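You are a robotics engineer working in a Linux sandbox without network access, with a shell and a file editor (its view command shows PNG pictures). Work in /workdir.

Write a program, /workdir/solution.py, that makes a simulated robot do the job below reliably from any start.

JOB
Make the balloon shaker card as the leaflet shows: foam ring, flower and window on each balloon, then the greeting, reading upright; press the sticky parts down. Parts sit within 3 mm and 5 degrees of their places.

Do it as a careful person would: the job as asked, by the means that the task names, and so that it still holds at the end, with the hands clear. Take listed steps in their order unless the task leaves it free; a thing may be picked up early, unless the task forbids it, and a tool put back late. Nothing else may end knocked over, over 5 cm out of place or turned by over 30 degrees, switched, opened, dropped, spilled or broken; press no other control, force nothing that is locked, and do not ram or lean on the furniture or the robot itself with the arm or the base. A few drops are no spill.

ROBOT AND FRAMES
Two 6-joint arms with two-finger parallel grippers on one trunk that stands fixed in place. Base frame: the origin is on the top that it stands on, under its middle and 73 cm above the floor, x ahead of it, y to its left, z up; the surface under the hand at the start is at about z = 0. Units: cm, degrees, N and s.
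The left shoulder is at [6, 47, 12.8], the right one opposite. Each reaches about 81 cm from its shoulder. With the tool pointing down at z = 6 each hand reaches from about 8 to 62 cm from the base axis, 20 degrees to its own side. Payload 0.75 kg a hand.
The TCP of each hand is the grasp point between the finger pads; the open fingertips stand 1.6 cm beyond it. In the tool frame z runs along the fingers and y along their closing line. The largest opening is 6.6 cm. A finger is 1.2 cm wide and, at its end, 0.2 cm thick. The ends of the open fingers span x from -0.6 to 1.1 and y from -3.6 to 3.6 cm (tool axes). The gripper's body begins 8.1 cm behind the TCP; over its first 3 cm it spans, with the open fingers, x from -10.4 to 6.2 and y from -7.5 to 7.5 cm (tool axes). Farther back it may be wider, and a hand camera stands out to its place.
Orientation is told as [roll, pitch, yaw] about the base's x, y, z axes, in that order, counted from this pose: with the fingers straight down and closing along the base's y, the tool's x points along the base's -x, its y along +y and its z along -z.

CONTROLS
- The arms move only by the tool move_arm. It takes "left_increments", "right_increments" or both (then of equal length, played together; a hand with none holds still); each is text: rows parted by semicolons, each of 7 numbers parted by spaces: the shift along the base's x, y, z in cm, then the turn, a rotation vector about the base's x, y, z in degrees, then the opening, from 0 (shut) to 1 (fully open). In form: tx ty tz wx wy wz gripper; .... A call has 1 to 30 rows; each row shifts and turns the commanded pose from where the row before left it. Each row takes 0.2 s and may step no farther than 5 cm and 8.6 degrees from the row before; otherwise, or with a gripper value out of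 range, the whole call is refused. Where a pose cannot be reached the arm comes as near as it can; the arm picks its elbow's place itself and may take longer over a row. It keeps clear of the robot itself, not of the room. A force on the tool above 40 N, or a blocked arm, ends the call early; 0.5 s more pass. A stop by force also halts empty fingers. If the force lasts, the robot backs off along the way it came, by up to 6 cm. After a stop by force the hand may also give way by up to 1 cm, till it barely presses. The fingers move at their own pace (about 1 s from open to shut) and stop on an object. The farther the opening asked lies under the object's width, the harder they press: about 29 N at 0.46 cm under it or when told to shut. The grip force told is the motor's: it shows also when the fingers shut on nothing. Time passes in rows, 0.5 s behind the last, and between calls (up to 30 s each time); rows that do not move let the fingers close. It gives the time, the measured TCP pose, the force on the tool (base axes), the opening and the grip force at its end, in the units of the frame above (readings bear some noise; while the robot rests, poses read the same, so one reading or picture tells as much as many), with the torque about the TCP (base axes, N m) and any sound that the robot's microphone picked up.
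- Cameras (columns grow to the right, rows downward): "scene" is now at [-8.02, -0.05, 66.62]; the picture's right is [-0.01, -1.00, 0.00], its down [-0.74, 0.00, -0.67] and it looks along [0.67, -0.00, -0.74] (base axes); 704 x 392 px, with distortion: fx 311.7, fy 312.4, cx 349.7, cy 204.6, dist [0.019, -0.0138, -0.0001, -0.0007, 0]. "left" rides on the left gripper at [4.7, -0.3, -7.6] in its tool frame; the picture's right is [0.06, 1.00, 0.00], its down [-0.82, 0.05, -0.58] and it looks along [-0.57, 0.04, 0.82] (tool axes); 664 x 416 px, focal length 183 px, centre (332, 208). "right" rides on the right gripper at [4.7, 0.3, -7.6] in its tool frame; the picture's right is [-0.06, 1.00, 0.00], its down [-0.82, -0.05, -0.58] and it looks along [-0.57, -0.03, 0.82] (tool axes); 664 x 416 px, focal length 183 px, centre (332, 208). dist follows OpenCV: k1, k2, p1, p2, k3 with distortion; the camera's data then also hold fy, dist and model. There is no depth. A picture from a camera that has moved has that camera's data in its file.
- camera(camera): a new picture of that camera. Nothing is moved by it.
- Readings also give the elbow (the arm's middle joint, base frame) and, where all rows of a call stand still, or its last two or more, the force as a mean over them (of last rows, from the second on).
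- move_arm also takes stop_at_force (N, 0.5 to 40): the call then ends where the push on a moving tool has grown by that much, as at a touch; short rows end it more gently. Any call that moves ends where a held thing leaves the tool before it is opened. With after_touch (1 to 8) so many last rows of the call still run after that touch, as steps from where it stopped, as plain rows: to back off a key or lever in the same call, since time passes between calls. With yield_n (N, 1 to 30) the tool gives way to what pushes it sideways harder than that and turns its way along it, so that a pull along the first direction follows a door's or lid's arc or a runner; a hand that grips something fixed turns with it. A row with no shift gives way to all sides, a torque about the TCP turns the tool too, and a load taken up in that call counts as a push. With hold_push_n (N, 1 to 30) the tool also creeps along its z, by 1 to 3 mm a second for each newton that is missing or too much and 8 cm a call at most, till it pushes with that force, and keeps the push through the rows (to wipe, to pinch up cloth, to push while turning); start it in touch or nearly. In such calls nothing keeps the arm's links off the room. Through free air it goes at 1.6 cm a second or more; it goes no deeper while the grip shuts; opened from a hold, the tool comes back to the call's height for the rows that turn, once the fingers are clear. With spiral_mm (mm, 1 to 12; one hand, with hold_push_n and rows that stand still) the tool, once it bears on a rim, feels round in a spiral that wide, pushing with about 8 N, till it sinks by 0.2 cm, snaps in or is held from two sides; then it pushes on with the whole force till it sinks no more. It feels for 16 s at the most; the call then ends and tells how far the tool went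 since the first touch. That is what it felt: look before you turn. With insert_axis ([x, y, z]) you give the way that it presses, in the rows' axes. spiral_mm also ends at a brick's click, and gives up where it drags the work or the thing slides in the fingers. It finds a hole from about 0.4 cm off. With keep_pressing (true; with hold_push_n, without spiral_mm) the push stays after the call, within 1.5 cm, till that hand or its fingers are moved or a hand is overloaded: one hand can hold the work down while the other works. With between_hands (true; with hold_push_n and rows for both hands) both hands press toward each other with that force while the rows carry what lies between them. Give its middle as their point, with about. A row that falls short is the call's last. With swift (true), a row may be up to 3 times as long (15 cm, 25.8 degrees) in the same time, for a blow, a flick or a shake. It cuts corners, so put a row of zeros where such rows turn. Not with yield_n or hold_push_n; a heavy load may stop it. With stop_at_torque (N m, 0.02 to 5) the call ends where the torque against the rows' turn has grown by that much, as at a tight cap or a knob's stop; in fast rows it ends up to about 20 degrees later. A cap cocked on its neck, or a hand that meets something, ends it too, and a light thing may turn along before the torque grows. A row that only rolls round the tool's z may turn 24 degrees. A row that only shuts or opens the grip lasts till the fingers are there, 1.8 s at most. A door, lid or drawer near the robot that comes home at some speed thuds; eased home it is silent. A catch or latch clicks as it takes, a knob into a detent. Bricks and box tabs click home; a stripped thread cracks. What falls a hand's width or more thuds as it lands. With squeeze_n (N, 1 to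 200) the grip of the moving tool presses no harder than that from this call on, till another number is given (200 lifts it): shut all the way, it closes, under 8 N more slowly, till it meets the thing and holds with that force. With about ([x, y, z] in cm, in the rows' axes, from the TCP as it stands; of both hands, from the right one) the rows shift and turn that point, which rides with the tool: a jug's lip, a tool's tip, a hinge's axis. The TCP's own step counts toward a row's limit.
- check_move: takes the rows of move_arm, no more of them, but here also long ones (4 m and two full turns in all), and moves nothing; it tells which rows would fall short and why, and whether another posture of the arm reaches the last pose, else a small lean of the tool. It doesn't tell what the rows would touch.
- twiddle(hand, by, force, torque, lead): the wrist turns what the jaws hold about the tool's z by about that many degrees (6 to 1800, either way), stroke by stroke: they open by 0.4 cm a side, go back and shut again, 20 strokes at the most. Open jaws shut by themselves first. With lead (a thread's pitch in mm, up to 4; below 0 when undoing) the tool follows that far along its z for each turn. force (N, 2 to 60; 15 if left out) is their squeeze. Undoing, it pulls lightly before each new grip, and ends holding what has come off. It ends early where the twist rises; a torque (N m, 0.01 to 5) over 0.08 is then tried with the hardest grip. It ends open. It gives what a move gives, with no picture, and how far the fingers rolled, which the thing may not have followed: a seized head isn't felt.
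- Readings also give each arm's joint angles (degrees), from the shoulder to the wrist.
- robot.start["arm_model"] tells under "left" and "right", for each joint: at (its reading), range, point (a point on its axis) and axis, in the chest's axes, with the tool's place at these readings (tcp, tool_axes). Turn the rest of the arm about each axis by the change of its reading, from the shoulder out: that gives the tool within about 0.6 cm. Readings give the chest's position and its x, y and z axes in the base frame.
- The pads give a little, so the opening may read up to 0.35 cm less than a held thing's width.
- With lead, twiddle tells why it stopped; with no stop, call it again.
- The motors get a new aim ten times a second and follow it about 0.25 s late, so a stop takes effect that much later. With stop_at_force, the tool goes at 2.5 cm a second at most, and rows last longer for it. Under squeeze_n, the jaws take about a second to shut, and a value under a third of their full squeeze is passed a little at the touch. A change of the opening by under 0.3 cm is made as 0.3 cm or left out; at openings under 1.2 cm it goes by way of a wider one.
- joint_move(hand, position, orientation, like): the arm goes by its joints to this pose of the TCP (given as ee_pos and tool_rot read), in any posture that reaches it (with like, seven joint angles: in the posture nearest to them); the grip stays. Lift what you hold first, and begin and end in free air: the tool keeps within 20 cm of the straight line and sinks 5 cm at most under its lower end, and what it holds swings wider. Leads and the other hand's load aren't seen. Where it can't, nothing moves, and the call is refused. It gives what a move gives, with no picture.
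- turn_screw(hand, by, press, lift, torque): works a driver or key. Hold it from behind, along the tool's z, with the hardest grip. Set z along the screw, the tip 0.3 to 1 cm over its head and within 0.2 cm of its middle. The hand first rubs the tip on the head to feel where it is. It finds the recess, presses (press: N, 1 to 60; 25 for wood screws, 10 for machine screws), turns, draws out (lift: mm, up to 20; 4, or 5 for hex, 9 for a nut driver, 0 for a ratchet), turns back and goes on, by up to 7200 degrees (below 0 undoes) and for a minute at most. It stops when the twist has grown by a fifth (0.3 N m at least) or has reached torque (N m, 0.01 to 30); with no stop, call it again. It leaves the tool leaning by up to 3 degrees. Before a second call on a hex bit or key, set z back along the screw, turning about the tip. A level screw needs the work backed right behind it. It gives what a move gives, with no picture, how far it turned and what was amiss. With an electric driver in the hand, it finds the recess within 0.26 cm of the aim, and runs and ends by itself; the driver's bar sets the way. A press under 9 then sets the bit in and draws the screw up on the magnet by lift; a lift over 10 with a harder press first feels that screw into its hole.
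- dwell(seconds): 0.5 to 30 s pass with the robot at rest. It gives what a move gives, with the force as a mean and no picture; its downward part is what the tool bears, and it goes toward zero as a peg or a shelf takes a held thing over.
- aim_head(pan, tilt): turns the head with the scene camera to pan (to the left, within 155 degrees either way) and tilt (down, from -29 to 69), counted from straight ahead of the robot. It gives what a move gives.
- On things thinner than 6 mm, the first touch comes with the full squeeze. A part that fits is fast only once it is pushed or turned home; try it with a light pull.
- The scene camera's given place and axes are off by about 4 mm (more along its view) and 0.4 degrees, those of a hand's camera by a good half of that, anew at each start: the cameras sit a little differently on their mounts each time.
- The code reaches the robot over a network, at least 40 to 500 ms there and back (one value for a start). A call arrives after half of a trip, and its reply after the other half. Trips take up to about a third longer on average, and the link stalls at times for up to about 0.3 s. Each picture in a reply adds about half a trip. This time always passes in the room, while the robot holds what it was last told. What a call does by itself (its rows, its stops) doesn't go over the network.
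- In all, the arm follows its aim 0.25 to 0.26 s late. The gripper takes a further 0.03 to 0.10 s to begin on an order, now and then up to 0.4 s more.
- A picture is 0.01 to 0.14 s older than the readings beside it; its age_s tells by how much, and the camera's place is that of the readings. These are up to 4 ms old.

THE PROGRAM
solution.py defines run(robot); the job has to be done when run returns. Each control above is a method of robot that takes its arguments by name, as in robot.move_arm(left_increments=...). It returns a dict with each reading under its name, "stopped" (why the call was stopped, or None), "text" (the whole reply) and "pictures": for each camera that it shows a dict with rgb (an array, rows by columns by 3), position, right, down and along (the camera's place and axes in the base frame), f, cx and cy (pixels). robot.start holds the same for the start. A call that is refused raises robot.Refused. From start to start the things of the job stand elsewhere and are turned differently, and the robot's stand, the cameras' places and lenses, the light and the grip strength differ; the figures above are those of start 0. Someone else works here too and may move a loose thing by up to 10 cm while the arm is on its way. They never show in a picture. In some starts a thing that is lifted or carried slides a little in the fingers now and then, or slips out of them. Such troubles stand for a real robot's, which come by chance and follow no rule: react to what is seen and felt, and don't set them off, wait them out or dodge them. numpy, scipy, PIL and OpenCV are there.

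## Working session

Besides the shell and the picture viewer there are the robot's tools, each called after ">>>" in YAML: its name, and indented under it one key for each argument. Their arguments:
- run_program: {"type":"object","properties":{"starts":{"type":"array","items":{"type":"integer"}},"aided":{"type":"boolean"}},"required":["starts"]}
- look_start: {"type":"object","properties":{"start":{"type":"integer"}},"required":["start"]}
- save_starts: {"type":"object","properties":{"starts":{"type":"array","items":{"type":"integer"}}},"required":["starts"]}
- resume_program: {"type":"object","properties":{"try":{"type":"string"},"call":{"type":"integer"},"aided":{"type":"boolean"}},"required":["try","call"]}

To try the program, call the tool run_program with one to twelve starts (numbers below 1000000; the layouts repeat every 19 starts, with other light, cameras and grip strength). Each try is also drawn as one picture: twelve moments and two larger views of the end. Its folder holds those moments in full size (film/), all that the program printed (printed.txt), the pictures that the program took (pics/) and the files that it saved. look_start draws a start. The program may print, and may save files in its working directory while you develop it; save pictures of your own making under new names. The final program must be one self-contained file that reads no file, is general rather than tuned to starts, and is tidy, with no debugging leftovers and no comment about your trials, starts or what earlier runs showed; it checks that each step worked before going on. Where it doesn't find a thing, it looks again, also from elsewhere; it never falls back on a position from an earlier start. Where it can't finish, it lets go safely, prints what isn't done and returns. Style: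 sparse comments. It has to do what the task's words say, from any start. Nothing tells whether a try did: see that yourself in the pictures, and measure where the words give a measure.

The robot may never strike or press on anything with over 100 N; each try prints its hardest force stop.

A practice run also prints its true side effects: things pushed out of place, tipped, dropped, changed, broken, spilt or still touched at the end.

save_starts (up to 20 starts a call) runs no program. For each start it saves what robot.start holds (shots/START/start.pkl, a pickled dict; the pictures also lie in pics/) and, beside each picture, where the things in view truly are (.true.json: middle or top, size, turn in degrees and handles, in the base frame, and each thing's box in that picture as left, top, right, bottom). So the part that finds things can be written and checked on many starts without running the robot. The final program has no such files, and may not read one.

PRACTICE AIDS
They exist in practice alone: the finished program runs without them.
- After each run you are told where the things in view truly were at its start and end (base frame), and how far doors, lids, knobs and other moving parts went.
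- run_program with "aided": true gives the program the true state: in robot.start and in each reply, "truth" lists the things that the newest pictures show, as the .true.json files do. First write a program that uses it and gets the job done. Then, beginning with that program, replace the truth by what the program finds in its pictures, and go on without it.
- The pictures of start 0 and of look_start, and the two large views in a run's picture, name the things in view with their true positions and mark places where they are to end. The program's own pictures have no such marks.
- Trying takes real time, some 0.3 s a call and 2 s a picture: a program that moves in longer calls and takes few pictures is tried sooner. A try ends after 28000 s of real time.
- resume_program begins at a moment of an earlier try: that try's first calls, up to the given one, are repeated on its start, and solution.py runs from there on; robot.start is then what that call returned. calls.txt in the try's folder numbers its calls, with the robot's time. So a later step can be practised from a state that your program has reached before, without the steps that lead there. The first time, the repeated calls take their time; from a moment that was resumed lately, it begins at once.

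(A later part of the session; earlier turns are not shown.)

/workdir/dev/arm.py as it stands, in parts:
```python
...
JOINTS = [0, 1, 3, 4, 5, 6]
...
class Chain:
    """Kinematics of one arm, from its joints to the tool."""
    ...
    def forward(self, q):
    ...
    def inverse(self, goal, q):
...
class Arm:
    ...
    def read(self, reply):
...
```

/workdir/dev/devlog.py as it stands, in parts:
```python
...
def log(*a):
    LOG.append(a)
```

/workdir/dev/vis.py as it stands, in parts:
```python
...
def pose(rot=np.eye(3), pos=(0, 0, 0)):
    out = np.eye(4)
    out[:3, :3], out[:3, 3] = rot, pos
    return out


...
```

>>> run_program:
  starts: [2]

```text
start 2: the program ran to its end; ended at 215 s after 207 calls; force stops 0; side effects: none; picture: runs/009_start2/film.png
truly, at the start (base frame, cm): large sticky foam ring middle [33.5, 15.5, 2.9], turned -90.0 degrees; gold flower charm middle [25.5, 31.0, 2.8], turned -90.0 degrees; pink balloon window middle [33.5, -23.0, 2.7], turned -90.0 degrees; medium sticky foam ring middle [25.5, -14.5, 2.9], turned -90.0 degrees; purple flower charm middle [33.5, -30.0, 2.8], turned -90.0 degrees; teal balloon window middle [33.5, 24.0, 2.7], turned -90.0 degrees; small sticky foam ring middle [25.5, 23.0, 2.9], turned -90.0 degrees; red flower charm middle [33.5, 31.0, 2.8], turned -90.0 degrees; orange balloon window middle [33.5, -14.5, 2.7], turned -90.0 degrees; blue greeting strip middle [25.5, -25.7, 2.8], turned -90.0 degrees; printed balloon card middle [29.2, 0.5, 1.8], turned -90.0 degrees; shaker card board middle [32.0, 0.5, 1.4], turned -90.0 degrees; shaker card leaflet middle [59.0, 8.0, 13.3], turned -82.0 degrees
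truly, at the end (base frame, cm): large sticky foam ring middle [33.5, 15.5, 2.9], turned -90.0 degrees; gold flower charm middle [25.5, 31.0, 2.8], turned -90.0 degrees; pink balloon window middle [33.5, -23.0, 2.7], turned -90.0 degrees; medium sticky foam ring middle [25.5, -14.5, 2.9], turned -90.0 degrees; purple flower charm middle [33.5, -30.0, 2.8], turned -90.0 degrees; teal balloon window middle [33.5, 24.0, 2.7], turned -90.0 degrees; small sticky foam ring middle [25.5, 23.0, 2.9], turned -90.0 degrees; red flower charm middle [33.5, 31.0, 2.8], turned -90.0 degrees; orange balloon window middle [33.5, -14.5, 2.7], turned -90.0 degrees; blue greeting strip middle [25.5, -25.7, 2.8], turned -90.0 degrees; printed balloon card middle [29.2, 0.5, 1.8], turned -90.0 degrees; shaker card board middle [32.0, 0.5, 1.4], turned -90.0 degrees; shaker card leaflet middle [59.0, 8.0, 13.3], turned -82.0 degrees
[[ 1.    1.    1.    1.    1.    1.    3.    3.    3.    3.    3.    3.
   8.    8.    8.    8.    8.    8.  ]
 [ 1.6  -1.6   1.6  -1.6   1.6  -1.6   1.6  -1.6   1.6  -1.6   1.6  -1.6
   1.6  -1.6   1.6  -1.6   1.6  -1.6 ]
 [ 0.33 -0.26  0.4  -0.41  0.22 -0.64  0.01 -0.45  0.1  -0.38  0.1  -0.43
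   0.04 -0.57  0.   -0.46  0.   -0.45]]
```

```bash
cd /workdir/dev; python3 - <<'EOF'
import pickle,numpy as np,glob
L=pickle.load(open(glob.glob('../runs/009_start2/log.pkl')[0],'rb'))
for l in L:
    if l[0]=='sweep': print('J',l[1],' '.join('%.2f:%.2f'%tuple(x) for x in l[2]))
EOF
```

```text
J 0 0.05:0.00 0.10:-0.01 0.15:0.00 0.20:0.06 0.25:0.07 0.30:0.08 0.35:0.19 0.40:0.27 0.45:0.28 0.50:0.40 0.45:0.41 0.40:0.42 0.35:0.41 0.30:0.37 0.25:0.38 0.20:0.38 0.15:0.29 0.10:0.28 0.05:0.27 0.00:0.24 -0.05:0.21 -0.10:0.17 -0.15:0.04 -0.20:0.03 -0.25:0.02 -0.30:-0.14 -0.35:-0.15 -0.40:-0.17 -0.45:-0.27 -0.50:-0.34 -0.40:-0.34 -0.30:-0.35 -0.20:-0.34 -0.10:-0.25
J 1 0.10:0.00 0.20:0.00 0.30:0.01 0.40:0.07 0.50:0.17 0.60:0.18 0.70:0.19 0.80:0.19 0.90:0.17 1.00:0.17 1.10:0.19 1.20:0.32 1.30:0.36 1.40:0.46 1.50:0.49 1.60:0.80 1.70:0.81 1.80:0.82 1.90:0.91 1.70:1.00 1.50:1.00 1.30:0.90 1.10:0.90 0.90:0.90 0.70:0.90 0.50:0.90 0.30:0.88 0.10:0.86 -0.10:0.79 -0.30:0.74 -0.50:0.60 -0.70:0.31 -0.90:0.28 -1.10:0.24 -1.30:-0.12 -1.50:-0.15 -1.70:-0.45 -1.90:-0.50 -1.70:-0.56 -1.50:-0.60 -1.30:-0.63 -1.10:-0.66 -0.90:-0.67 -0.70:-0.65 -0.50:-0.59 -0.30:-0.60 -0.10:-0.46
J 2 0.10:0.08 0.20:0.03 0.30:0.04 0.40:0.11 0.50:0.25 0.60:0.26 0.70:0.28 0.80:0.55 0.90:0.63 1.00:0.63 1.10:0.65 1.00:0.68 0.90:0.70 0.80:0.69 0.70:0.61 0.60:0.58 0.50:0.55 0.40:0.51 0.30:0.44 0.20:-0.01 0.10:-0.06 -0.00:-0.14 -0.10:-0.17 -0.20:-0.22 -0.30:-0.55 -0.40:-0.59 -0.50:-0.63 -0.60:-0.66 -0.70:-0.70 -0.80:-0.74 -0.90:-1.06 -1.00:-1.11 -1.10:-1.30 -0.90:-1.40 -0.70:-1.31 -0.50:-0.75 -0.30:-0.75 -0.10:-0.34
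J 3 0.08:-0.03 0.16:-0.03 0.24:-0.03 0.32:0.00 0.40:0.02 0.48:0.02 0.56:0.00 0.60:0.04 0.52:0.04 0.44:0.19 0.36:0.18 0.28:0.19 0.20:0.19 0.12:0.16 0.04:0.17 -0.04:0.17 -0.12:0.05 -0.20:-0.15 -0.28:-0.15 -0.36:-0.26 -0.44:-0.48 -0.52:-0.51 -0.60:-0.49 -0.44:-0.49 -0.28:-0.49 -0.12:-0.34
J 4 0.08:-0.17 0.16:-0.14 0.24:-0.14 0.32:0.13 0.40:0.09 0.48:0.12 0.56:0.14 0.64:0.27 0.70:0.24 0.62:0.21 0.54:0.04 0.46:0.07 0.38:0.07 0.30:0.07 0.22:0.07 0.14:-0.21 0.06:-0.19 -0.02:-0.19 -0.10:-0.47 -0.18:-0.47 -0.26:-0.50 -0.34:-0.50 -0.42:-0.88 -0.50:-0.84 -0.58:-0.84 -0.66:-0.84 -0.70:-1.03 -0.54:-0.92 -0.38:-0.61 -0.22:-0.59 -0.06:-0.55
```

```bash
cd /workdir/dev; ls -la; cat vis.py
```

```text
total 300816
drwxr-xr-x 2 agent agent      4096 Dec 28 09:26 .
drwxr-xr-x 7 agent agent      4096 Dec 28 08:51 ..
-rw-r--r-- 1 agent agent       524 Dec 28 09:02 an1.py
-rw-r--r-- 1 agent agent       649 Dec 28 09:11 an2.py
-rw-r--r-- 1 agent agent       321 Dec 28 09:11 an3.py
-rw-r--r-- 1 agent agent       571 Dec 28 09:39 an4.py
-rw-r--r-- 1 agent agent       816 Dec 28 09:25 an5.py
-rw-r--r-- 1 agent agent      1469 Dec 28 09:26 an6.py
-rw-r--r-- 1 agent agent      5434 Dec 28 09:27 arm.py
-rw-r--r-- 1 agent agent  18000128 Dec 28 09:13 card.npy
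-rw-r--r-- 1 agent agent        56 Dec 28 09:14 devlog.py
-rw-r--r-- 1 agent agent      1141 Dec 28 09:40 exp1.py
-rw-r--r-- 1 agent agent      2821 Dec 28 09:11 fing.py
-rw-r--r-- 1 agent agent      1239 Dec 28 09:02 kin.py
-rw-r--r-- 1 agent agent       702 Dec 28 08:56 mont.py
-rw-r--r-- 1 agent agent      1089 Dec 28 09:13 mos.py
-rw-r--r-- 1 agent agent  31363328 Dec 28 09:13 parts.npy
-rw-r--r-- 1 agent agent      1041 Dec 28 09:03 rect0.py
-rw-r--r-- 1 agent agent      1911 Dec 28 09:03 rect1.py
-rw-r--r-- 1 agent agent      2884 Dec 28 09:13 trk.py
-rw-r--r-- 1 agent agent 258573019 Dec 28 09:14 views.pkl
-rw-r--r-- 1 agent agent      7665 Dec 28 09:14 vis.py
import cv2
import numpy as np
from scipy.ndimage import gaussian_filter1d
from scipy.spatial.transform import Rotation

# Lengths are in cm, angles in degrees. The board frame lies under the middle of the cutting mat.
MAT_Z, CARD_Z = 1.7, 1.8
MAT_HALF = np.array([12.0, 37.0])
CARD_HALF = np.array([6.35, 8.9])
GRID = 2.5
UP = np.array([0.0, 0.0, 1.0])


def turn(rotvec):
    return Rotation.from_rotvec(rotvec, degrees=True).as_matrix()


def rotvec(matrix):
    return Rotation.from_matrix(matrix).as_rotvec(degrees=True)


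def pose(rot=np.eye(3), pos=(0, 0, 0)):
    out = np.eye(4)
    out[:3, :3], out[:3, 3] = rot, pos
    return out


def apply(frame, points):
    return np.asarray(points) @ frame[:3, :3].T + frame[:3, 3]


def nudge(frame, step):
    """Shifts a frame by step[:3] and turns it in place by step[3:]."""
    return pose(turn(step[3:]) @ frame[:3, :3], frame[:3, 3] + step[:3])


def gap(goal, frame):
    return np.r_[goal[:3, 3] - frame[:3, 3], rotvec(goal[:3, :3] @ frame[:3, :3].T)]


def wrap(angle, period=360.0):
    return (angle + period / 2) % period - period / 2


# An outline is an array of point pairs: a point on an edge and one just ahead, counterclockwise.

def segment(a, b, step=0.5, trim=0.0):
    a, b = np.array(a, float), np.array(b, float)
    length = np.linalg.norm(b - a)
    count = max(2, round((length - 2 * trim) / step))
    along = trim + (np.arange(count) + 0.5) / count * (length - 2 * trim)
    return a + (along[:, None] + [0, 0.01])[..., None] * (b - a) / length


def rectangle(half, z=0.0, step=0.5, trim=0.0):
    c = [(half[0] * i, half[1] * j, z) for i, j in ((1, -1), (1, 1), (-1, 1), (-1, -1), (1, -1))]
    return np.concatenate([segment(a, b, step, trim) for a, b in zip(c, c[1:])])


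def circle(radius, centre=(0, 0, 0), count=72):
    angle = np.linspace(0, 2 * np.pi, count, endpoint=False)[:, None] + [0, 0.005]
    return np.stack([np.cos(angle), np.sin(angle), 0 * angle], -1) * radius + centre


def grid_lines():
    x, y = MAT_HALF - 1
    xs = np.r_[-x, np.arange(-(x // GRID), x // GRID + 1) * GRID, x]
    ys = np.r_[-y, np.arange(-(y // GRID), y // GRID + 1) * GRID, y]
    return np.concatenate([segment((v, -y, MAT_Z), (v, y, MAT_Z), 0.62) for v in xs] +
                          [segment((-x, v, MAT_Z), (x, v, MAT_Z), 0.62) for v in ys])


class View:
    """A picture, with its camera's pose in the board frame."""

    def __init__(self, picture, camera):
        self.rgb = np.asarray(picture["rgb"], np.float32)
        self.focal = np.array([picture["f"], picture.get("fy", picture["f"])])
        self.centre = np.array([picture["cx"], picture["cy"]]) - 0.5
        self.dist = picture.get("dist")
        self.camera = camera
        self.free = np.ones(self.rgb.shape[:2], np.uint8)

    def project(self, points, camera=None):
        camera = self.camera if camera is None else camera
        local = (points - camera[:3, 3]) @ camera[:3, :3]
        xy = local[..., :2] / np.maximum(local[..., 2:], 0.05)
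        if self.dist is not None:
            r2 = np.minimum((xy ** 2).sum(-1, keepdims=True), 3.0)
            xy = xy * (1 + self.dist[0] * r2 + self.dist[1] * r2 ** 2)
        return xy * self.focal + self.centre

    def sample(self, uv, image=None):
        uv = np.clip(uv, -9, 9999).astype(np.float32)
        return cv2.remap(self.rgb if image is None else image, uv, None, cv2.INTER_LINEAR)

    def sees(self, uv):
        return self.sample(uv.reshape(len(uv), -1, 2), self.free).reshape(uv.shape[:-1]) > 0

    def hide(self, points, margin=3):
        outline = np.clip(self.project(points), -5000, 5000).astype(np.int32)
        cv2.fillPoly(self.free, [outline], 0)
        cv2.polylines(self.free, [outline], True, 0, 2 * margin)

    def seek(self, uv, reach, respond):
        """Looks across each point of a projected outline for the peak of respond(colour profile)."""
        tangent = uv[:, 1] - uv[:, 0]
        tangent /= np.linalg.norm(tangent, axis=1, keepdims=True) + 1e-9
        normal = tangent[:, ::-1] * [-1, 1]
        offsets = np.arange(-2 * reach - 8, 2 * reach + 9) / 2
        across = uv[:, :1] + offsets[:, None] * normal[:, None]
        profile = sum(self.sample(across + k * tangent[:, None]) for k in (-1, 0, 1)) / 3
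        free = cv2.erode(self.sample(across, self.free), np.ones((1, 7), np.uint8))
        response = (respond(profile) * free)[:, 7:-7]
        best = response[:, 1:-1].argmax(1) + 1
        a, b, c = (response[np.arange(len(uv)), best + k] for k in (-1, 0, 1))
        peak = (b >= a) & (b >= c) & (a > 0) & (c > 0)
        offset = offsets[7:-7][best] + 0.25 * (a - c) / np.minimum(a - 2 * b + c, -1e-6) * peak
        return normal, offset, np.clip(b, 0, 1) * peak


def slope(signal, sigma=1.5):
    return gaussian_filter1d(signal, sigma, axis=1, order=1) * sigma * 2.5


def ridge(signal):
    middle = gaussian_filter1d(signal, 1.3, axis=1)
    left, right = np.roll(middle, 5, 1), np.roll(middle, -5, 1)
    return middle - (left + right) / 2 - np.abs(left - right) * 0.3


def soft(response, half):
    response = np.maximum(response, 0)
    return response / (response + half)


def mat_rim(profile):
    return soft(-slope(np.log((profile[..., 2] + 10) / (profile[..., 0] + 10)), 2.0) - 0.15, 0.4)


def bright_rim(profile):
    grey = profile.mean(-1)
    return soft(-slope(grey) / (gaussian_filter1d(grey, 4, axis=1) + 10) - 0.1, 0.4)


def dark_rim(profile):
    grey = profile.mean(-1)
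    return soft(slope(grey) / (gaussian_filter1d(grey, 4, axis=1) + 10) - 0.1, 0.4)


def light_line(profile):
    grey = profile.mean(-1)
    return soft(ridge(grey) / (gaussian_filter1d(grey, 6, axis=1) + 10) - 0.015, 0.06)


def dark_line(profile):
    grey = profile.mean(-1)
    return soft(ridge(-grey) / (gaussian_filter1d(grey, 6, axis=1) + 10) - 0.015, 0.06)


def align(view, features, place, prior, reaches):
    """Fits a small motion so that outlines fall on their edges in the picture.

    place(points, step) projects points under the motion; prior is its expected size. Returns the motion
    and, for each outline, the number of its points in view and the number that found their edge.
    """
    step = np.zeros(len(prior))
    stiffness = np.diag(1 / np.square(prior))
    counts = np.zeros((len(features), 2))
    for reach in reaches:
        rows = []
        for index, (outline, respond) in enumerate(features):
            uv = place(outline, step)
            keep = view.sees(uv[:, 0])
            counts[index] = keep.sum(), 0
            if not keep.any():
                continue
            normal, offset, weight = view.seek(uv[keep], reach, respond)
            moved = [place(outline[keep, 0], step + 0.01 * e) - uv[keep, 0] for e in np.eye(len(step))]
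            jacobian = (np.array(moved) * normal).sum(-1).T / 0.01
            rows.append(np.column_stack([jacobian, offset, weight, np.full(len(offset), index)]))
        if not rows:
            break
        rows = np.concatenate(rows)
        jacobian, (offset, weight, owner) = rows[:, :-3], rows[:, -3:].T
        change = np.zeros(len(step))
        for scale in np.geomspace(reach / 2, max(reach / 8, 0.35), 8):
            miss = offset - jacobian @ change
            w = weight / (1 + (miss / scale) ** 2) ** 2
            change = np.linalg.solve(jacobian.T @ (jacobian * w[:, None]) + stiffness,
                                     jacobian.T @ (w * offset) - stiffness @ step)
        step += change
        found = (np.abs(offset - jacobian @ change) < 0.7) & (weight > 0.15)
        counts[:, 1] = np.bincount(owner[found].astype(int), minlength=len(features))
    return step, counts
```

```bash
cd /workdir/dev; cat trk.py; echo ------; cat arm.py; echo ------; cat devlog.py; echo -----; cat exp1.py; cat mont.py; ls ../runs ../start0 ../start0/pics
```

```text
from vis import *
import pickle,time
from kin import *
np.set_printoptions(precision=2,suppress=True,linewidth=200)
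TIP=pose(pos=(0.25,0,1.6))
def campose(p): return pose(np.array([p['right'],p['down'],p['along']]).T,p['position'])
def mount(h):
    s=1 if h=='left' else -1
    r=np.array([0.06*s,0.998,0]);a=np.array([-0.574,0.0345*s,0.818]);r/=np.linalg.norm(r);a-=r*(a@r);a/=np.linalg.norm(a)
    return np.linalg.inv(TIP)@pose(np.array([r,np.cross(a,r),a]).T,[4.7,-0.3*s,-7.5])
def finger_edges(w):
    out=[]
    e=np.concatenate([segment((1.04,1.36,-2.69),(.49,.168,0),.2,.3),segment((.49,0,0),(-.49,0,0),.07,.15),segment((-.49,0,0),(-1.45,.268,-2.69),.2,.3)])+[0,w/2,0]
    return np.concatenate([e,e[:,::-1]*[1,-1,1]])
def calib(pic,h,w,m=None):
    m=mount(h) if m is None else m
    v=View(pic,m)
    st,c=align(v,[(finger_edges(w),dark_rim)],lambda P,s:v.project(P,nudge(m,s)),[.3,.3,.3,.25,.25,.25],[24,16,8,4,2,2])
    return nudge(m,st),st,c
def hide_fingers(v,m,w):
    tip=v.camera@np.linalg.inv(m)
    for s in(1,-1):
        P=np.array([(.49,0,0),(1.3,1.94,-4),(1.3,30,-4),(-9,30,-7),(-9,0,-7),(-2.6,.3,-6),(-.49,0,0)])+[0,w/2,0]
        v.hide(apply(tip,P*[1,s,1]))
G=grid_lines();CC=np.array([-2.8,0,0])
G=G[(np.abs(G[:,0,:2]-CC[:2])>CARD_HALF+0.6).any(1)]
RIM=rectangle(MAT_HALF,MAT_Z,0.6);CARD=rectangle(CARD_HALF,CARD_Z,.3,.3)+CC
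def near(v,o,d): return o[np.linalg.norm(o[:,0]-v.camera[:3,3],axis=1)<d]
def track(v):
    c0=v.camera
    st,c1=align(v,[(near(v,RIM,60),mat_rim),(CARD,bright_rim)],lambda P,s:v.project(P,nudge(c0,s)),[.8,.8,.8,3,3,3],[30,20,10,5,3])
    c0=v.camera=nudge(c0,st)
    st2,c2=align(v,[(near(v,G,2.2*(c0[2,3]-MAT_Z)),light_line),(near(v,RIM,40),mat_rim),(CARD,bright_rim)],lambda P,s:v.project(P,nudge(c0,s)),[.8,.8,.8,3,3,3],[4,2,2])
    v.camera=nudge(c0,st2)
    return st2,c2
if __name__=='__main__':
  out=[]
  for st in (1,4,17):
    m,log,scene,by=pickle.load(open(f'../runs/006_start{st}/log.pkl','rb'))
    B=pose(pos=(32,by,0))
    for h in('left','right'):
        L=[l for l in log if l['h']==h];K=Kin(m[h])
        M,s,c=calib(L[5]['pic'],h,L[5]['r'][h+'_gripper_width']);print(st,h,'mount',s,c.ravel(),'sil',calib(L[0]['pic'],h,6.59)[1],calib(L[6]['pic'],h,6.59)[1])
        for l in L[5:]:
            t0=time.time()
            rd=np.linalg.inv(B)@campose(l['pic'])@np.linalg.inv(mount(h))
            v=View(l['pic'],rd@M);hide_fingers(v,M,l['r'][h+'_gripper_width'])
            s2,c=track(v)
            tip=v.camera@np.linalg.inv(M)
            q=np.array(l['r'][h+'_joint angles'])[IDX]
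            T=B@tip@np.linalg.inv(TIP);T0=B@rd@np.linalg.inv(TIP)
            dq=K.ik(T[:3,3],T[:3,:3],q)-K.ik(T0[:3,3],T0[:3,:3],q)
            if st!=17: print(l['p'],l['rpy'][2],gap(tip,rd),'dq',dq,c.ravel().astype(int),'%.2f'%(time.time()-t0))
            out.append((st,h,v))
  pickle.dump(out,open('views.pkl','wb'))
------


DOWN = np.diag([-1.0, 1.0, -1.0])
TIP = pose(pos=(0.25, 0.0, 1.6))  # middle of the fingertips' ends in the tool frame
MAX_OPENING = 6.6
JOINTS = [0, 1, 3, 4, 5, 6]
JOINT_PLAY = np.array([0.14, 0.8, 0.36, 0.11, 0.17, 0.11])  # half the dead band that friction leaves
JOINT_STILL = np.array([0.02, 0.03, 0.04, 0.08, 0.08, 0.1])


class Chain:
    """Kinematics of one arm, from its joints to the tool."""

    def __init__(self, model, chest):
        self.at = np.array(model["at"])[JOINTS]
        self.points = apply(chest, np.array(model["point"])[JOINTS])
        axes = np.array(model["axis"])[JOINTS] @ chest[:3, :3].T
        self.axes = axes / np.linalg.norm(axes, axis=1, keepdims=True)
        self.tool = chest @ pose(Rotation.from_matrix(np.transpose(model["tool_axes"])).as_matrix(), model["tcp"])

    def forward(self, q):
        frame, axes, points = np.eye(4), [], []
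        for rot, axis, point in zip(turn(self.axes * (q - self.at)[:, None]), self.axes, self.points):
            axes.append(frame[:3, :3] @ axis)
            points.append(apply(frame, point))
            frame = frame @ pose(rot, point - rot @ point)
        tool = frame @ self.tool
        return tool, np.vstack([np.radians(np.cross(axes, tool[:3, 3] - points).T), np.transpose(axes)])

    def inverse(self, goal, q):
        for _ in range(30):
            tool, jacobian = self.forward(q)
            change = np.linalg.solve(jacobian.T @ jacobian + 1e-5 * np.eye(6), jacobian.T @ gap(goal, tool))
            q = q + change / max(1.0, np.abs(change).max() / 15)
            if np.abs(change).max() < 1e-3:
                break
        return q


class Arm:
    """Moves one arm by its own readings, leading each joint by the play that its friction leaves."""

    def __init__(self, robot, side):
        self.robot, self.side = robot, side
        start = robot.start
        self.chain = Chain(start["arm_model"][side], pose(np.transpose(start["chest axes"]), start["chest position"]))
        self.read(start)
        self.aim = self.tool
        self.grip = self.width / MAX_OPENING
        self.bias = np.zeros(6)
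        self.play = JOINT_PLAY.copy()
        self.way = np.zeros(6)

    def read(self, reply):
        rot = Rotation.from_euler("xyz", reply[self.side + "_tool_rot"], degrees=True).as_matrix() @ DOWN
        self.tool = pose(rot, reply[self.side + "_ee_pos"])
        q = np.array(reply[self.side + "_joint angles"])[JOINTS]
        tool, jacobian = self.chain.forward(q)
        weight = jacobian.T / np.square([0.02, 0.02, 0.02, 0.08, 0.08, 0.08])
        self.q = q + np.linalg.solve(weight @ jacobian + np.eye(6) / 0.06 ** 2, weight @ gap(self.tool, tool))
        self.width = reply[self.side + "_gripper_width"]
        self.force = np.array(reply.get(self.side + "_mean force", reply[self.side + "_wrist_force"]))

    def send(self, aims, **options):
        rows = []
        for aim in aims:
            step = gap(aim, self.aim)
            count = int(max(np.linalg.norm(step[:3]) / 4.9, np.linalg.norm(step[3:]) / 8.4)) + 1
            rows += [" ".join(f"{v:.4f}" for v in (*step / count, self.grip))] * count
            self.aim = aim
        for first in range(0, len(rows), 30):
            reply = self.robot.move_arm(**{self.side + "_increments": ";".join(rows[first:first + 30])}, **options)
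            self.read(reply)
            log("move", self.side, self.aim, reply)
            if reply["stopped"]:
                self.aim = self.tool
                return reply["stopped"]

    def band(self, q):
        """Middle and half width of each joint's dead band; both grow with the shoulder's load."""
        load = np.sin(np.radians(q[1])) * np.array([0, 1, 0, 0, 0, 0])
        return self.bias - 1.5 * load, self.play + 0.6 * load

    def move(self, goal, speed=3.0):
        """Takes the tool along a straight line, at speed cm a row, and leaves the joints free of strain."""
        total = gap(goal, self.tool)
        count = int(max(np.linalg.norm(total[:3]) / speed, np.linalg.norm(total[3:]) / 7) * 1.3) + 1
        shares = 1 - (1 - np.arange(1, count + 1) / count) ** (1.3 if count > 2 else 1)
        start = q = wanted = self.q
        origin = self.chain.forward(q)[0]
        way, aims = np.zeros(6), []
        for share in shares:
            q = self.chain.inverse(nudge(origin, total * share), q)
            moving = np.abs(q - wanted) > JOINT_STILL
            way = np.where(moving, np.sign(q - wanted), way)
            middle, half = self.band(q)
            if not aims:
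                aims.append(wanted + self.band(wanted)[0] + way * self.band(wanted)[1] * 0.9)
            wanted = np.where(moving, q, wanted)
            aims.append(wanted + middle + way * half)
        aims += [aims[-1], aims[-1], wanted + middle]
        stopped = self.send([self.chain.forward(aim)[0] for aim in aims])
        log("learn", self.side, start, q, self.q, way, aims[-2] - self.q, self.bias.copy(), self.play.copy())
        if not stopped:
            short = (wanted - self.q) * np.abs(way)
            reversed_nearby = (way * self.way < 0) & (np.abs(self.q - start).max() < 8)
            widen = np.clip(0.25 * way * short * reversed_nearby, -0.1, 0.1)
            self.play = np.clip(self.play + widen, 0.5 * JOINT_PLAY, 1.8 * JOINT_PLAY)
            self.bias += short - way * widen
            self.way = np.where(way != 0, way, self.way)
        return stopped
------


import pickle
LOG = []
def log(*a):
    LOG.append(a)
-----


def level(p, yaw, lean=0): return pose(turn([0,0,yaw])@turn([0,-lean,0])@DOWN,p)
def run(robot):
    arms={h:Arm(robot,h) for h in('left','right')}
    arms['right'].move(level([30,-40,26],45))
    a=arms['left']
    g=level([31,0,9],-70)
    for j,amp,st in((0,.5,.05),(1,1.9,.1),(2,1.1,.1),(3,.6,.08),(4,.7,.08)):
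        a.move(g);a.move(g)
        qc=a.chain.inverse(a.aim,a.q);t0=a.tool;J=a.chain.forward(a.q)[1][:3,j];out=[]
        for v in list(np.arange(st,amp,st))+list(np.arange(amp,-amp,-st*2 if j==1 else -st))+list(np.arange(-amp,0,st*2)):
            a.send([a.chain.forward(qc+np.eye(6)[j]*v)[0]])
            out.append((v,(a.tool[:3,3]-t0[:3,3])@J/(J@J)))
        log('sweep',j,out)
    out=[]
    for n in(1,3,8):
      for rep in range(3):
        for v in(1.6,-1.6):
            if not out: a.move(g);a.move(g);qc=a.chain.inverse(a.aim,a.q);t0=a.tool;J=a.chain.forward(a.q)[1][:3,1];u=0
            a.send([a.chain.forward(qc+np.eye(6)[1]*w)[0] for w in np.linspace(u,v,n+1)[1:]]);u=v
            out.append((n,v,(a.tool[:3,3]-t0[:3,3])@J/(J@J)))
    print(np.round(out,2).T)
    pickle.dump(LOG,open('log.pkl','wb'))
import sys,cv2,numpy as np
# mont.py out cols scale files...
out,cols,sc=sys.argv[1],int(sys.argv[2]),float(sys.argv[3])
ims=[]
for f in sys.argv[4:]:
    rot=f.endswith(':r'); f=f[:-2] if rot else f
    im=cv2.imread(f)
    if rot: im=im[::-1,::-1].copy()
    im=cv2.resize(im,None,fx=sc,fy=sc,interpolation=cv2.INTER_CUBIC if sc>1 else cv2.INTER_AREA)
    cv2.putText(im,f.split('/')[-1],(4,14),0,0.45,(0,255,255),1)
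    ims.append(im)
H=max(i.shape[0] for i in ims);W=max(i.shape[1] for i in ims)
ims=[cv2.copyMakeBorder(i,0,H-i.shape[0],0,W-i.shape[1],0) for i in ims]
while len(ims)%cols: ims.append(ims[0]*0)
cv2.imwrite(out,np.vstack([np.hstack(ims[i:i+cols]) for i in range(0,len(ims),cols)]))
../runs:
002_start3
003_start3
004_start3
005_start0
006_start1
006_start17
006_start4
007_start2
007_start5
008_start2
009_start2

../start0:
pics

../start0/pics:
000_left.json
000_left.png
000_right.json
000_right.png
000_scene.json
000_scene.png
```

View /workdir/start0/pics/000_scene.png

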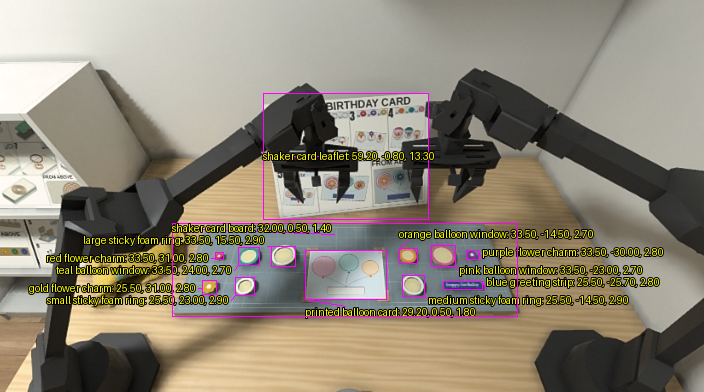

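```bash
cd /workdir; ls runs/006_start1 runs/006_start1/pics | head -60; ls shots/0 shots/0/pics; cat shots/0/pics/*scene*.true.json | head -c 4000
```

```text
runs/006_start1:
calls.txt
film
film.png
log.pkl
pics
printed.txt
solution.py

runs/006_start1/pics:
000_left.json
000_left.png
000_right.json
000_right.png
000_scene.json
000_scene.png
005_scene.json
005_scene.png
007_left.json
007_left.png
010_left.json
010_left.png
012_left.json
012_left.png
014_left.json
014_left.png
017_left.json
017_left.png
021_left.json
021_left.png
023_left.json
023_left.png
025_left.json
025_left.png
028_left.json
028_left.png
030_left.json
030_left.png
033_left.json
033_left.png
035_left.json
035_left.png
038_left.json
038_left.png
040_left.json
040_left.png
042_left.json
042_left.png
045_left.json
045_left.png
047_left.json
047_left.png
051_right.json
051_right.png
054_right.json
054_right.png
056_right.json
056_right.png
058_right.json
058_right.png
shots/0:
pics
start.pkl

shots/0/pics:
000_left.json
000_left.png
000_left.true.json
000_right.json
000_right.png
000_right.true.json
000_scene.json
000_scene.png
000_scene.true.json
{"time_s": 0.0, "things": [{"name": "large sticky foam ring", "centre": [33.5, 15.5, 2.9], "size": [5.6, 5.6, 0.5], "yaw": -90.0, "tilt": 0, "foot_top_z": [2.6, 3.1], "box": [271, 246, 295, 266]}, {"name": "gold flower charm", "centre": [25.5, 31.0, 2.8], "size": [3.2, 3.2, 0.3], "yaw": -90.0, "tilt": 0, "foot_top_z": [2.6, 2.9], "box": [202, 280, 216, 294]}, {"name": "pink balloon window", "centre": [33.5, -23.0, 2.7], "size": [5.8, 5.8, 0.1], "yaw": -90.0, "tilt": 0, "foot_top_z": [2.6, 2.7], "box": [431, 245, 455, 266]}, {"name": "medium sticky foam ring", "centre": [25.5, -14.5, 2.9], "size": [4.8, 4.8, 0.5], "yaw": -90.0, "tilt": 0, "foot_top_z": [2.6, 3.1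], "box": [402, 275, 424, 296]}, {"name": "purple flower charm", "centre": [33.5, -30.0, 2.8], "size": [2.5, 2.5, 0.3], "yaw": -90.0, "tilt": 0, "foot_top_z": [2.6, 2.9], "box": [466, 250, 478, 259]}, {"name": "teal balloon window", "centre": [33.5, 24.0, 2.7], "size": [5.0, 5.0, 0.1], "yaw": -90.0, "tilt": 0, "foot_top_z": [2.6, 2.7], "box": [238, 247, 259, 265]}, {"name": "small sticky foam ring", "centre": [25.5, 23.0, 2.9], "size": [4.0, 4.0, 0.5], "yaw": -90.0, "tilt": 0, "foot_top_z": [2.6, 3.1], "box": [235, 277, 254, 295]}, {"name": "red flower charm", "centre": [33.5, 31.0, 2.8], "size": [1.8, 1.8, 0.3], "yaw": -90.0, "tilt": 0, "foot_top_z": [2.6, 2.9], "box": [215, 252, 223, 259]}, {"name": "orange balloon window", "centre": [33.5, -14.5, 2.7], "size": [4.2, 4.2, 0.1], "yaw": -90.0, "tilt": 0, "foot_top_z": [2.6, 2.7], "box": [399, 248, 417, 263]}, {"name": "blue greeting strip", "centre": [25.5, -25.7, 2.8], "size": [8.4, 1.8, 0.3], "yaw": -90.0, "tilt": 0, "foot_top_z": [2.6, 2.9], "box": [443, 281, 482, 289]}, {"name": "printed balloon card", "centre": [29.2, 0.5, 1.8], "size": [17.8, 12.7, 0.1], "yaw": -90.0, "tilt": 0, "foot_top_z": [1.7, 1.8], "box": [305, 250, 386, 299]}, {"name": "shaker card board", "centre": [32.0, 0.5, 1.4], "size": [74.0, 24.0, 2.8], "yaw": -90.0, "tilt": 0, "foot_top_z": [0.0, 2.8], "box": [172, 223, 517, 316]}, {"name": "shaker card leaflet", "centre": [59.2, -0.8, 13.3], "size": [42.0, 19.3, 26.5], "yaw": -82.0, "tilt": 0, "foot_top_z": [0.0, 26.5], "box": [263, 93, 428, 219]}]}
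```

```bash
cd /workdir/dev; P=../runs/006_start1/pics; ls $P | grep png | tr '\n' ' '; python mont.py /tmp/m.png 2 1.0 $P/005_scene.png $P/025_left.png $P/033_left.png $P/040_left.png $P/047_left.png $P/074_right.png 2>&1 | tail -1; ls ../runs/005_start0/pics ../runs/004_start3/pics | tr '\n' ' '
```

```text
000_left.png 000_right.png 000_scene.png 005_scene.png 007_left.png 010_left.png 012_left.png 014_left.png 017_left.png 021_left.png 023_left.png 025_left.png 028_left.png 030_left.png 033_left.png 035_left.png 038_left.png 040_left.png 042_left.png 045_left.png 047_left.png 051_right.png 054_right.png 056_right.png 058_right.png 061_right.png 065_right.png 067_right.png 069_right.png 072_right.png 074_right.png 077_right.png 079_right.png 082_right.png 084_right.png 086_right.png 089_right.png 091_right.png ../runs/004_start3/pics: 000_left.json 000_left.png 000_right.json 000_right.png 000_scene.json 000_scene.png 002_left.json 002_left.png 005_right.json 005_right.png 007_right.json 007_right.png 009_right.json 009_right.png 012_right.json 012_right.png 014_right.json 014_right.png 016_right.json 016_right.png 019_right.json 019_right.png 021_right.json 021_right.png 023_right.json 023_right.png 026_right.json 026_right.png 028_right.json 028_right.png 030_right.json 030_right.png 033_right.json 033_right.png 035_right.json 035_right.png 037_left.json 037_left.png 040_left.json 040_left.png 042_left.json 042_left.png 045_left.json 045_left.png 047_left.json 047_left.png 048_scene.json 048_scene.png  ../runs/005_start0/pics: 000_left.json 000_left.png 000_right.json 000_right.png 000_scene.json 000_scene.png 
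```

View /tmp/m.png

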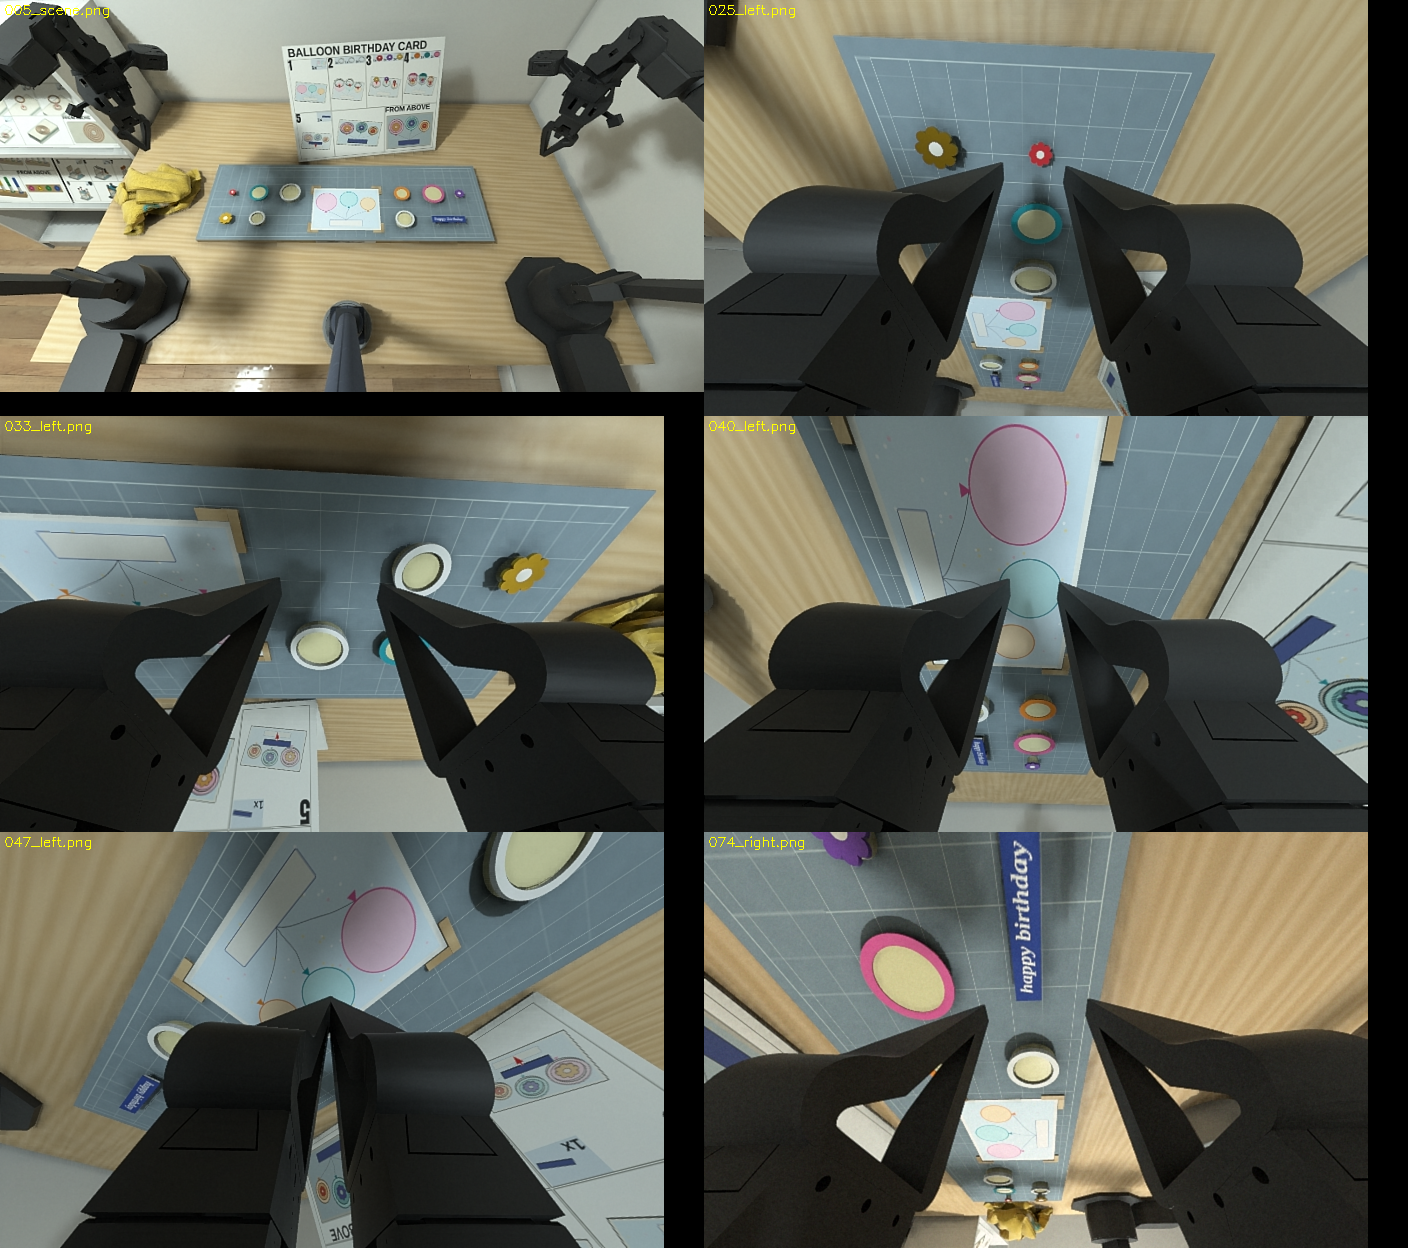

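```bash
cd /workdir/dev; cat > an7.py <<'E'
import pickle,sys
exec(open('vis.py').read()); exec(open('arm.py').read())
np.set_printoptions(precision=3,suppress=True,linewidth=200)
for run,st in(('007_start2',2),('007_start5',5),('009_start2',2)):
    L=pickle.load(open(f'../runs/{run}/log.pkl','rb'))
    S=pickle.load(open(f'../shots/{st}/start.pkl','rb'))
    for h in('left','right'):
        ch=Chain(S['arm_model'][h],pose(np.transpose(S['chest axes']),S['chest position']))
        X=[];Y=[]
        for l in L:
            if l[0]!='move' or l[1]!=h: continue
            r=l[3];q=np.array(r[h+'_joint angles'])[JOINTS]
            qa=ch.inverse(l[2],q);J=ch.forward(q)[1]
            w=np.r_[np.array(r[h+'_wrist_force']),r[h+'_moment']]
            Js=np.vstack([J[:3]/np.radians(1)/100,J[3:]])
            X.append(qa-q);Y.append(Js.T@w)
        if len(X)<10: continue
        X=np.array(X);Y=np.array(Y)
        print(run,h,len(X),'k Nm/deg',np.array([np.polyfit(X[:,j],Y[:,j],1)[0] for j in range(6)]),'corr',np.array([np.corrcoef(X[:,j],Y[:,j])[0,1] for j in range(6)]),'sd',X.std(0))
print([ (k,v) for k,v in L[5][3].items() if k not in('text',)] if L[5][0]=='move' else L[4][3])
E
python an7.py
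```

```text
007_start2 left 66 k Nm/deg [-0.277 -0.442 -0.526 -0.127  0.031 -0.02 ] corr [-0.273 -0.358 -0.231 -0.163  0.014 -0.344] sd [0.286 1.291 1.376 0.181 0.987 0.635]
007_start2 right 66 k Nm/deg [-0.47  -0.544 -0.504 -0.179  0.11  -0.021] corr [-0.378 -0.382 -0.279 -0.22   0.062 -0.314] sd [0.24  1.094 1.569 0.188 1.028 0.561]
007_start5 left 66 k Nm/deg [-0.262 -0.062 -0.072 -0.057  0.06  -0.017] corr [-0.312 -0.129 -0.084 -0.111  0.052 -0.278] sd [0.346 2.434 3.07  0.294 1.576 0.614]
007_start5 right 66 k Nm/deg [-0.622 -0.266 -0.218 -0.157  0.012 -0.03 ] corr [-0.479 -0.238 -0.125 -0.227  0.006 -0.382] sd [0.265 1.277 1.764 0.25  1.146 0.492]
009_start2 left 206 k Nm/deg [-0.959 -0.927 -1.901 -0.255 -1.581  0.025] corr [-0.292 -0.356 -0.176 -0.223 -0.24   0.144] sd [0.095 0.601 0.243 0.104 0.253 0.139]
{'stopped': None, 'text': "clock: 9.3\nleft_ee_pos: [31.16, -0.06, 9.03]\nleft_tool_rot: [0.1, -0.2, -70.1]\nleft_wrist_force: [5.2, -8.0, 0.8]\nleft_moment: [0.1, 0.11, 0.01]\nleft_gripper_width: 6.6\nleft_finger_force: 0.0\nleft_joint angles: [61.9, 39.0, 0.0, 57.5, -0.1, 83.4, -8.3]\nleft_elbow: [17.11, 26.31, 32.4]\nright_ee_pos: [30.0, -40.11, 26.01]\nright_tool_rot: [1.2, 0.6, 44.8]\nright_wrist_force: [0.3, -0.3, -1.3]\nright_moment: [-0.03, -0.14, -0.03]\nright_gripper_width: 6.6\nright_finger_force: 0.0\nright_joint angles: [15.5, -19.7, 0.0, 104.1, 0.7, 96.8, -29.3]\nright_elbow: [1.71, -48.21, 43.11]\nleft joints allow a turn about the tool's z of: [160.0, -180.0]\nchest position: [0.0, 0.01, 12.8]\nchest axes: [[1.0, 0.0, 0.0], [0.0, 1.0, 0.0], [0.0, 0.0, 1.0]]\nhead pan, tilt: [-15.5, 55.5]", 'clock': 9.3, 'left_ee_pos': [31.16, -0.06, 9.03], 'left_tool_rot': [0.1, -0.2, -70.1], 'left_wrist_force': [5.2, -8.0, 0.8], 'left_moment': [0.1, 0.11, 0.01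], 'left_gripper_width': 6.6, 'left_finger_force': 0.0, 'left_joint angles': [61.9, 39.0, 0.0, 57.5, -0.1, 83.4, -8.3], 'left_elbow': [17.11, 26.31, 32.4], 'right_ee_pos': [30.0, -40.11, 26.01], 'right_tool_rot': [1.2, 0.6, 44.8], 'right_wrist_force': [0.3, -0.3, -1.3], 'right_moment': [-0.03, -0.14, -0.03], 'right_gripper_width': 6.6, 'right_finger_force': 0.0, 'right_joint angles': [15.5, -19.7, 0.0, 104.1, 0.7, 96.8, -29.3], 'right_elbow': [1.71, -48.21, 43.11], "left joints allow a turn about the tool's z of": [160.0, -180.0], 'chest position': [0.0, 0.01, 12.8], 'chest axes': [[1.0, 0.0, 0.0], [0.0, 1.0, 0.0], [0.0, 0.0, 1.0]], 'head pan, tilt': [-15.5, 55.5], 'pictures': {}}
```

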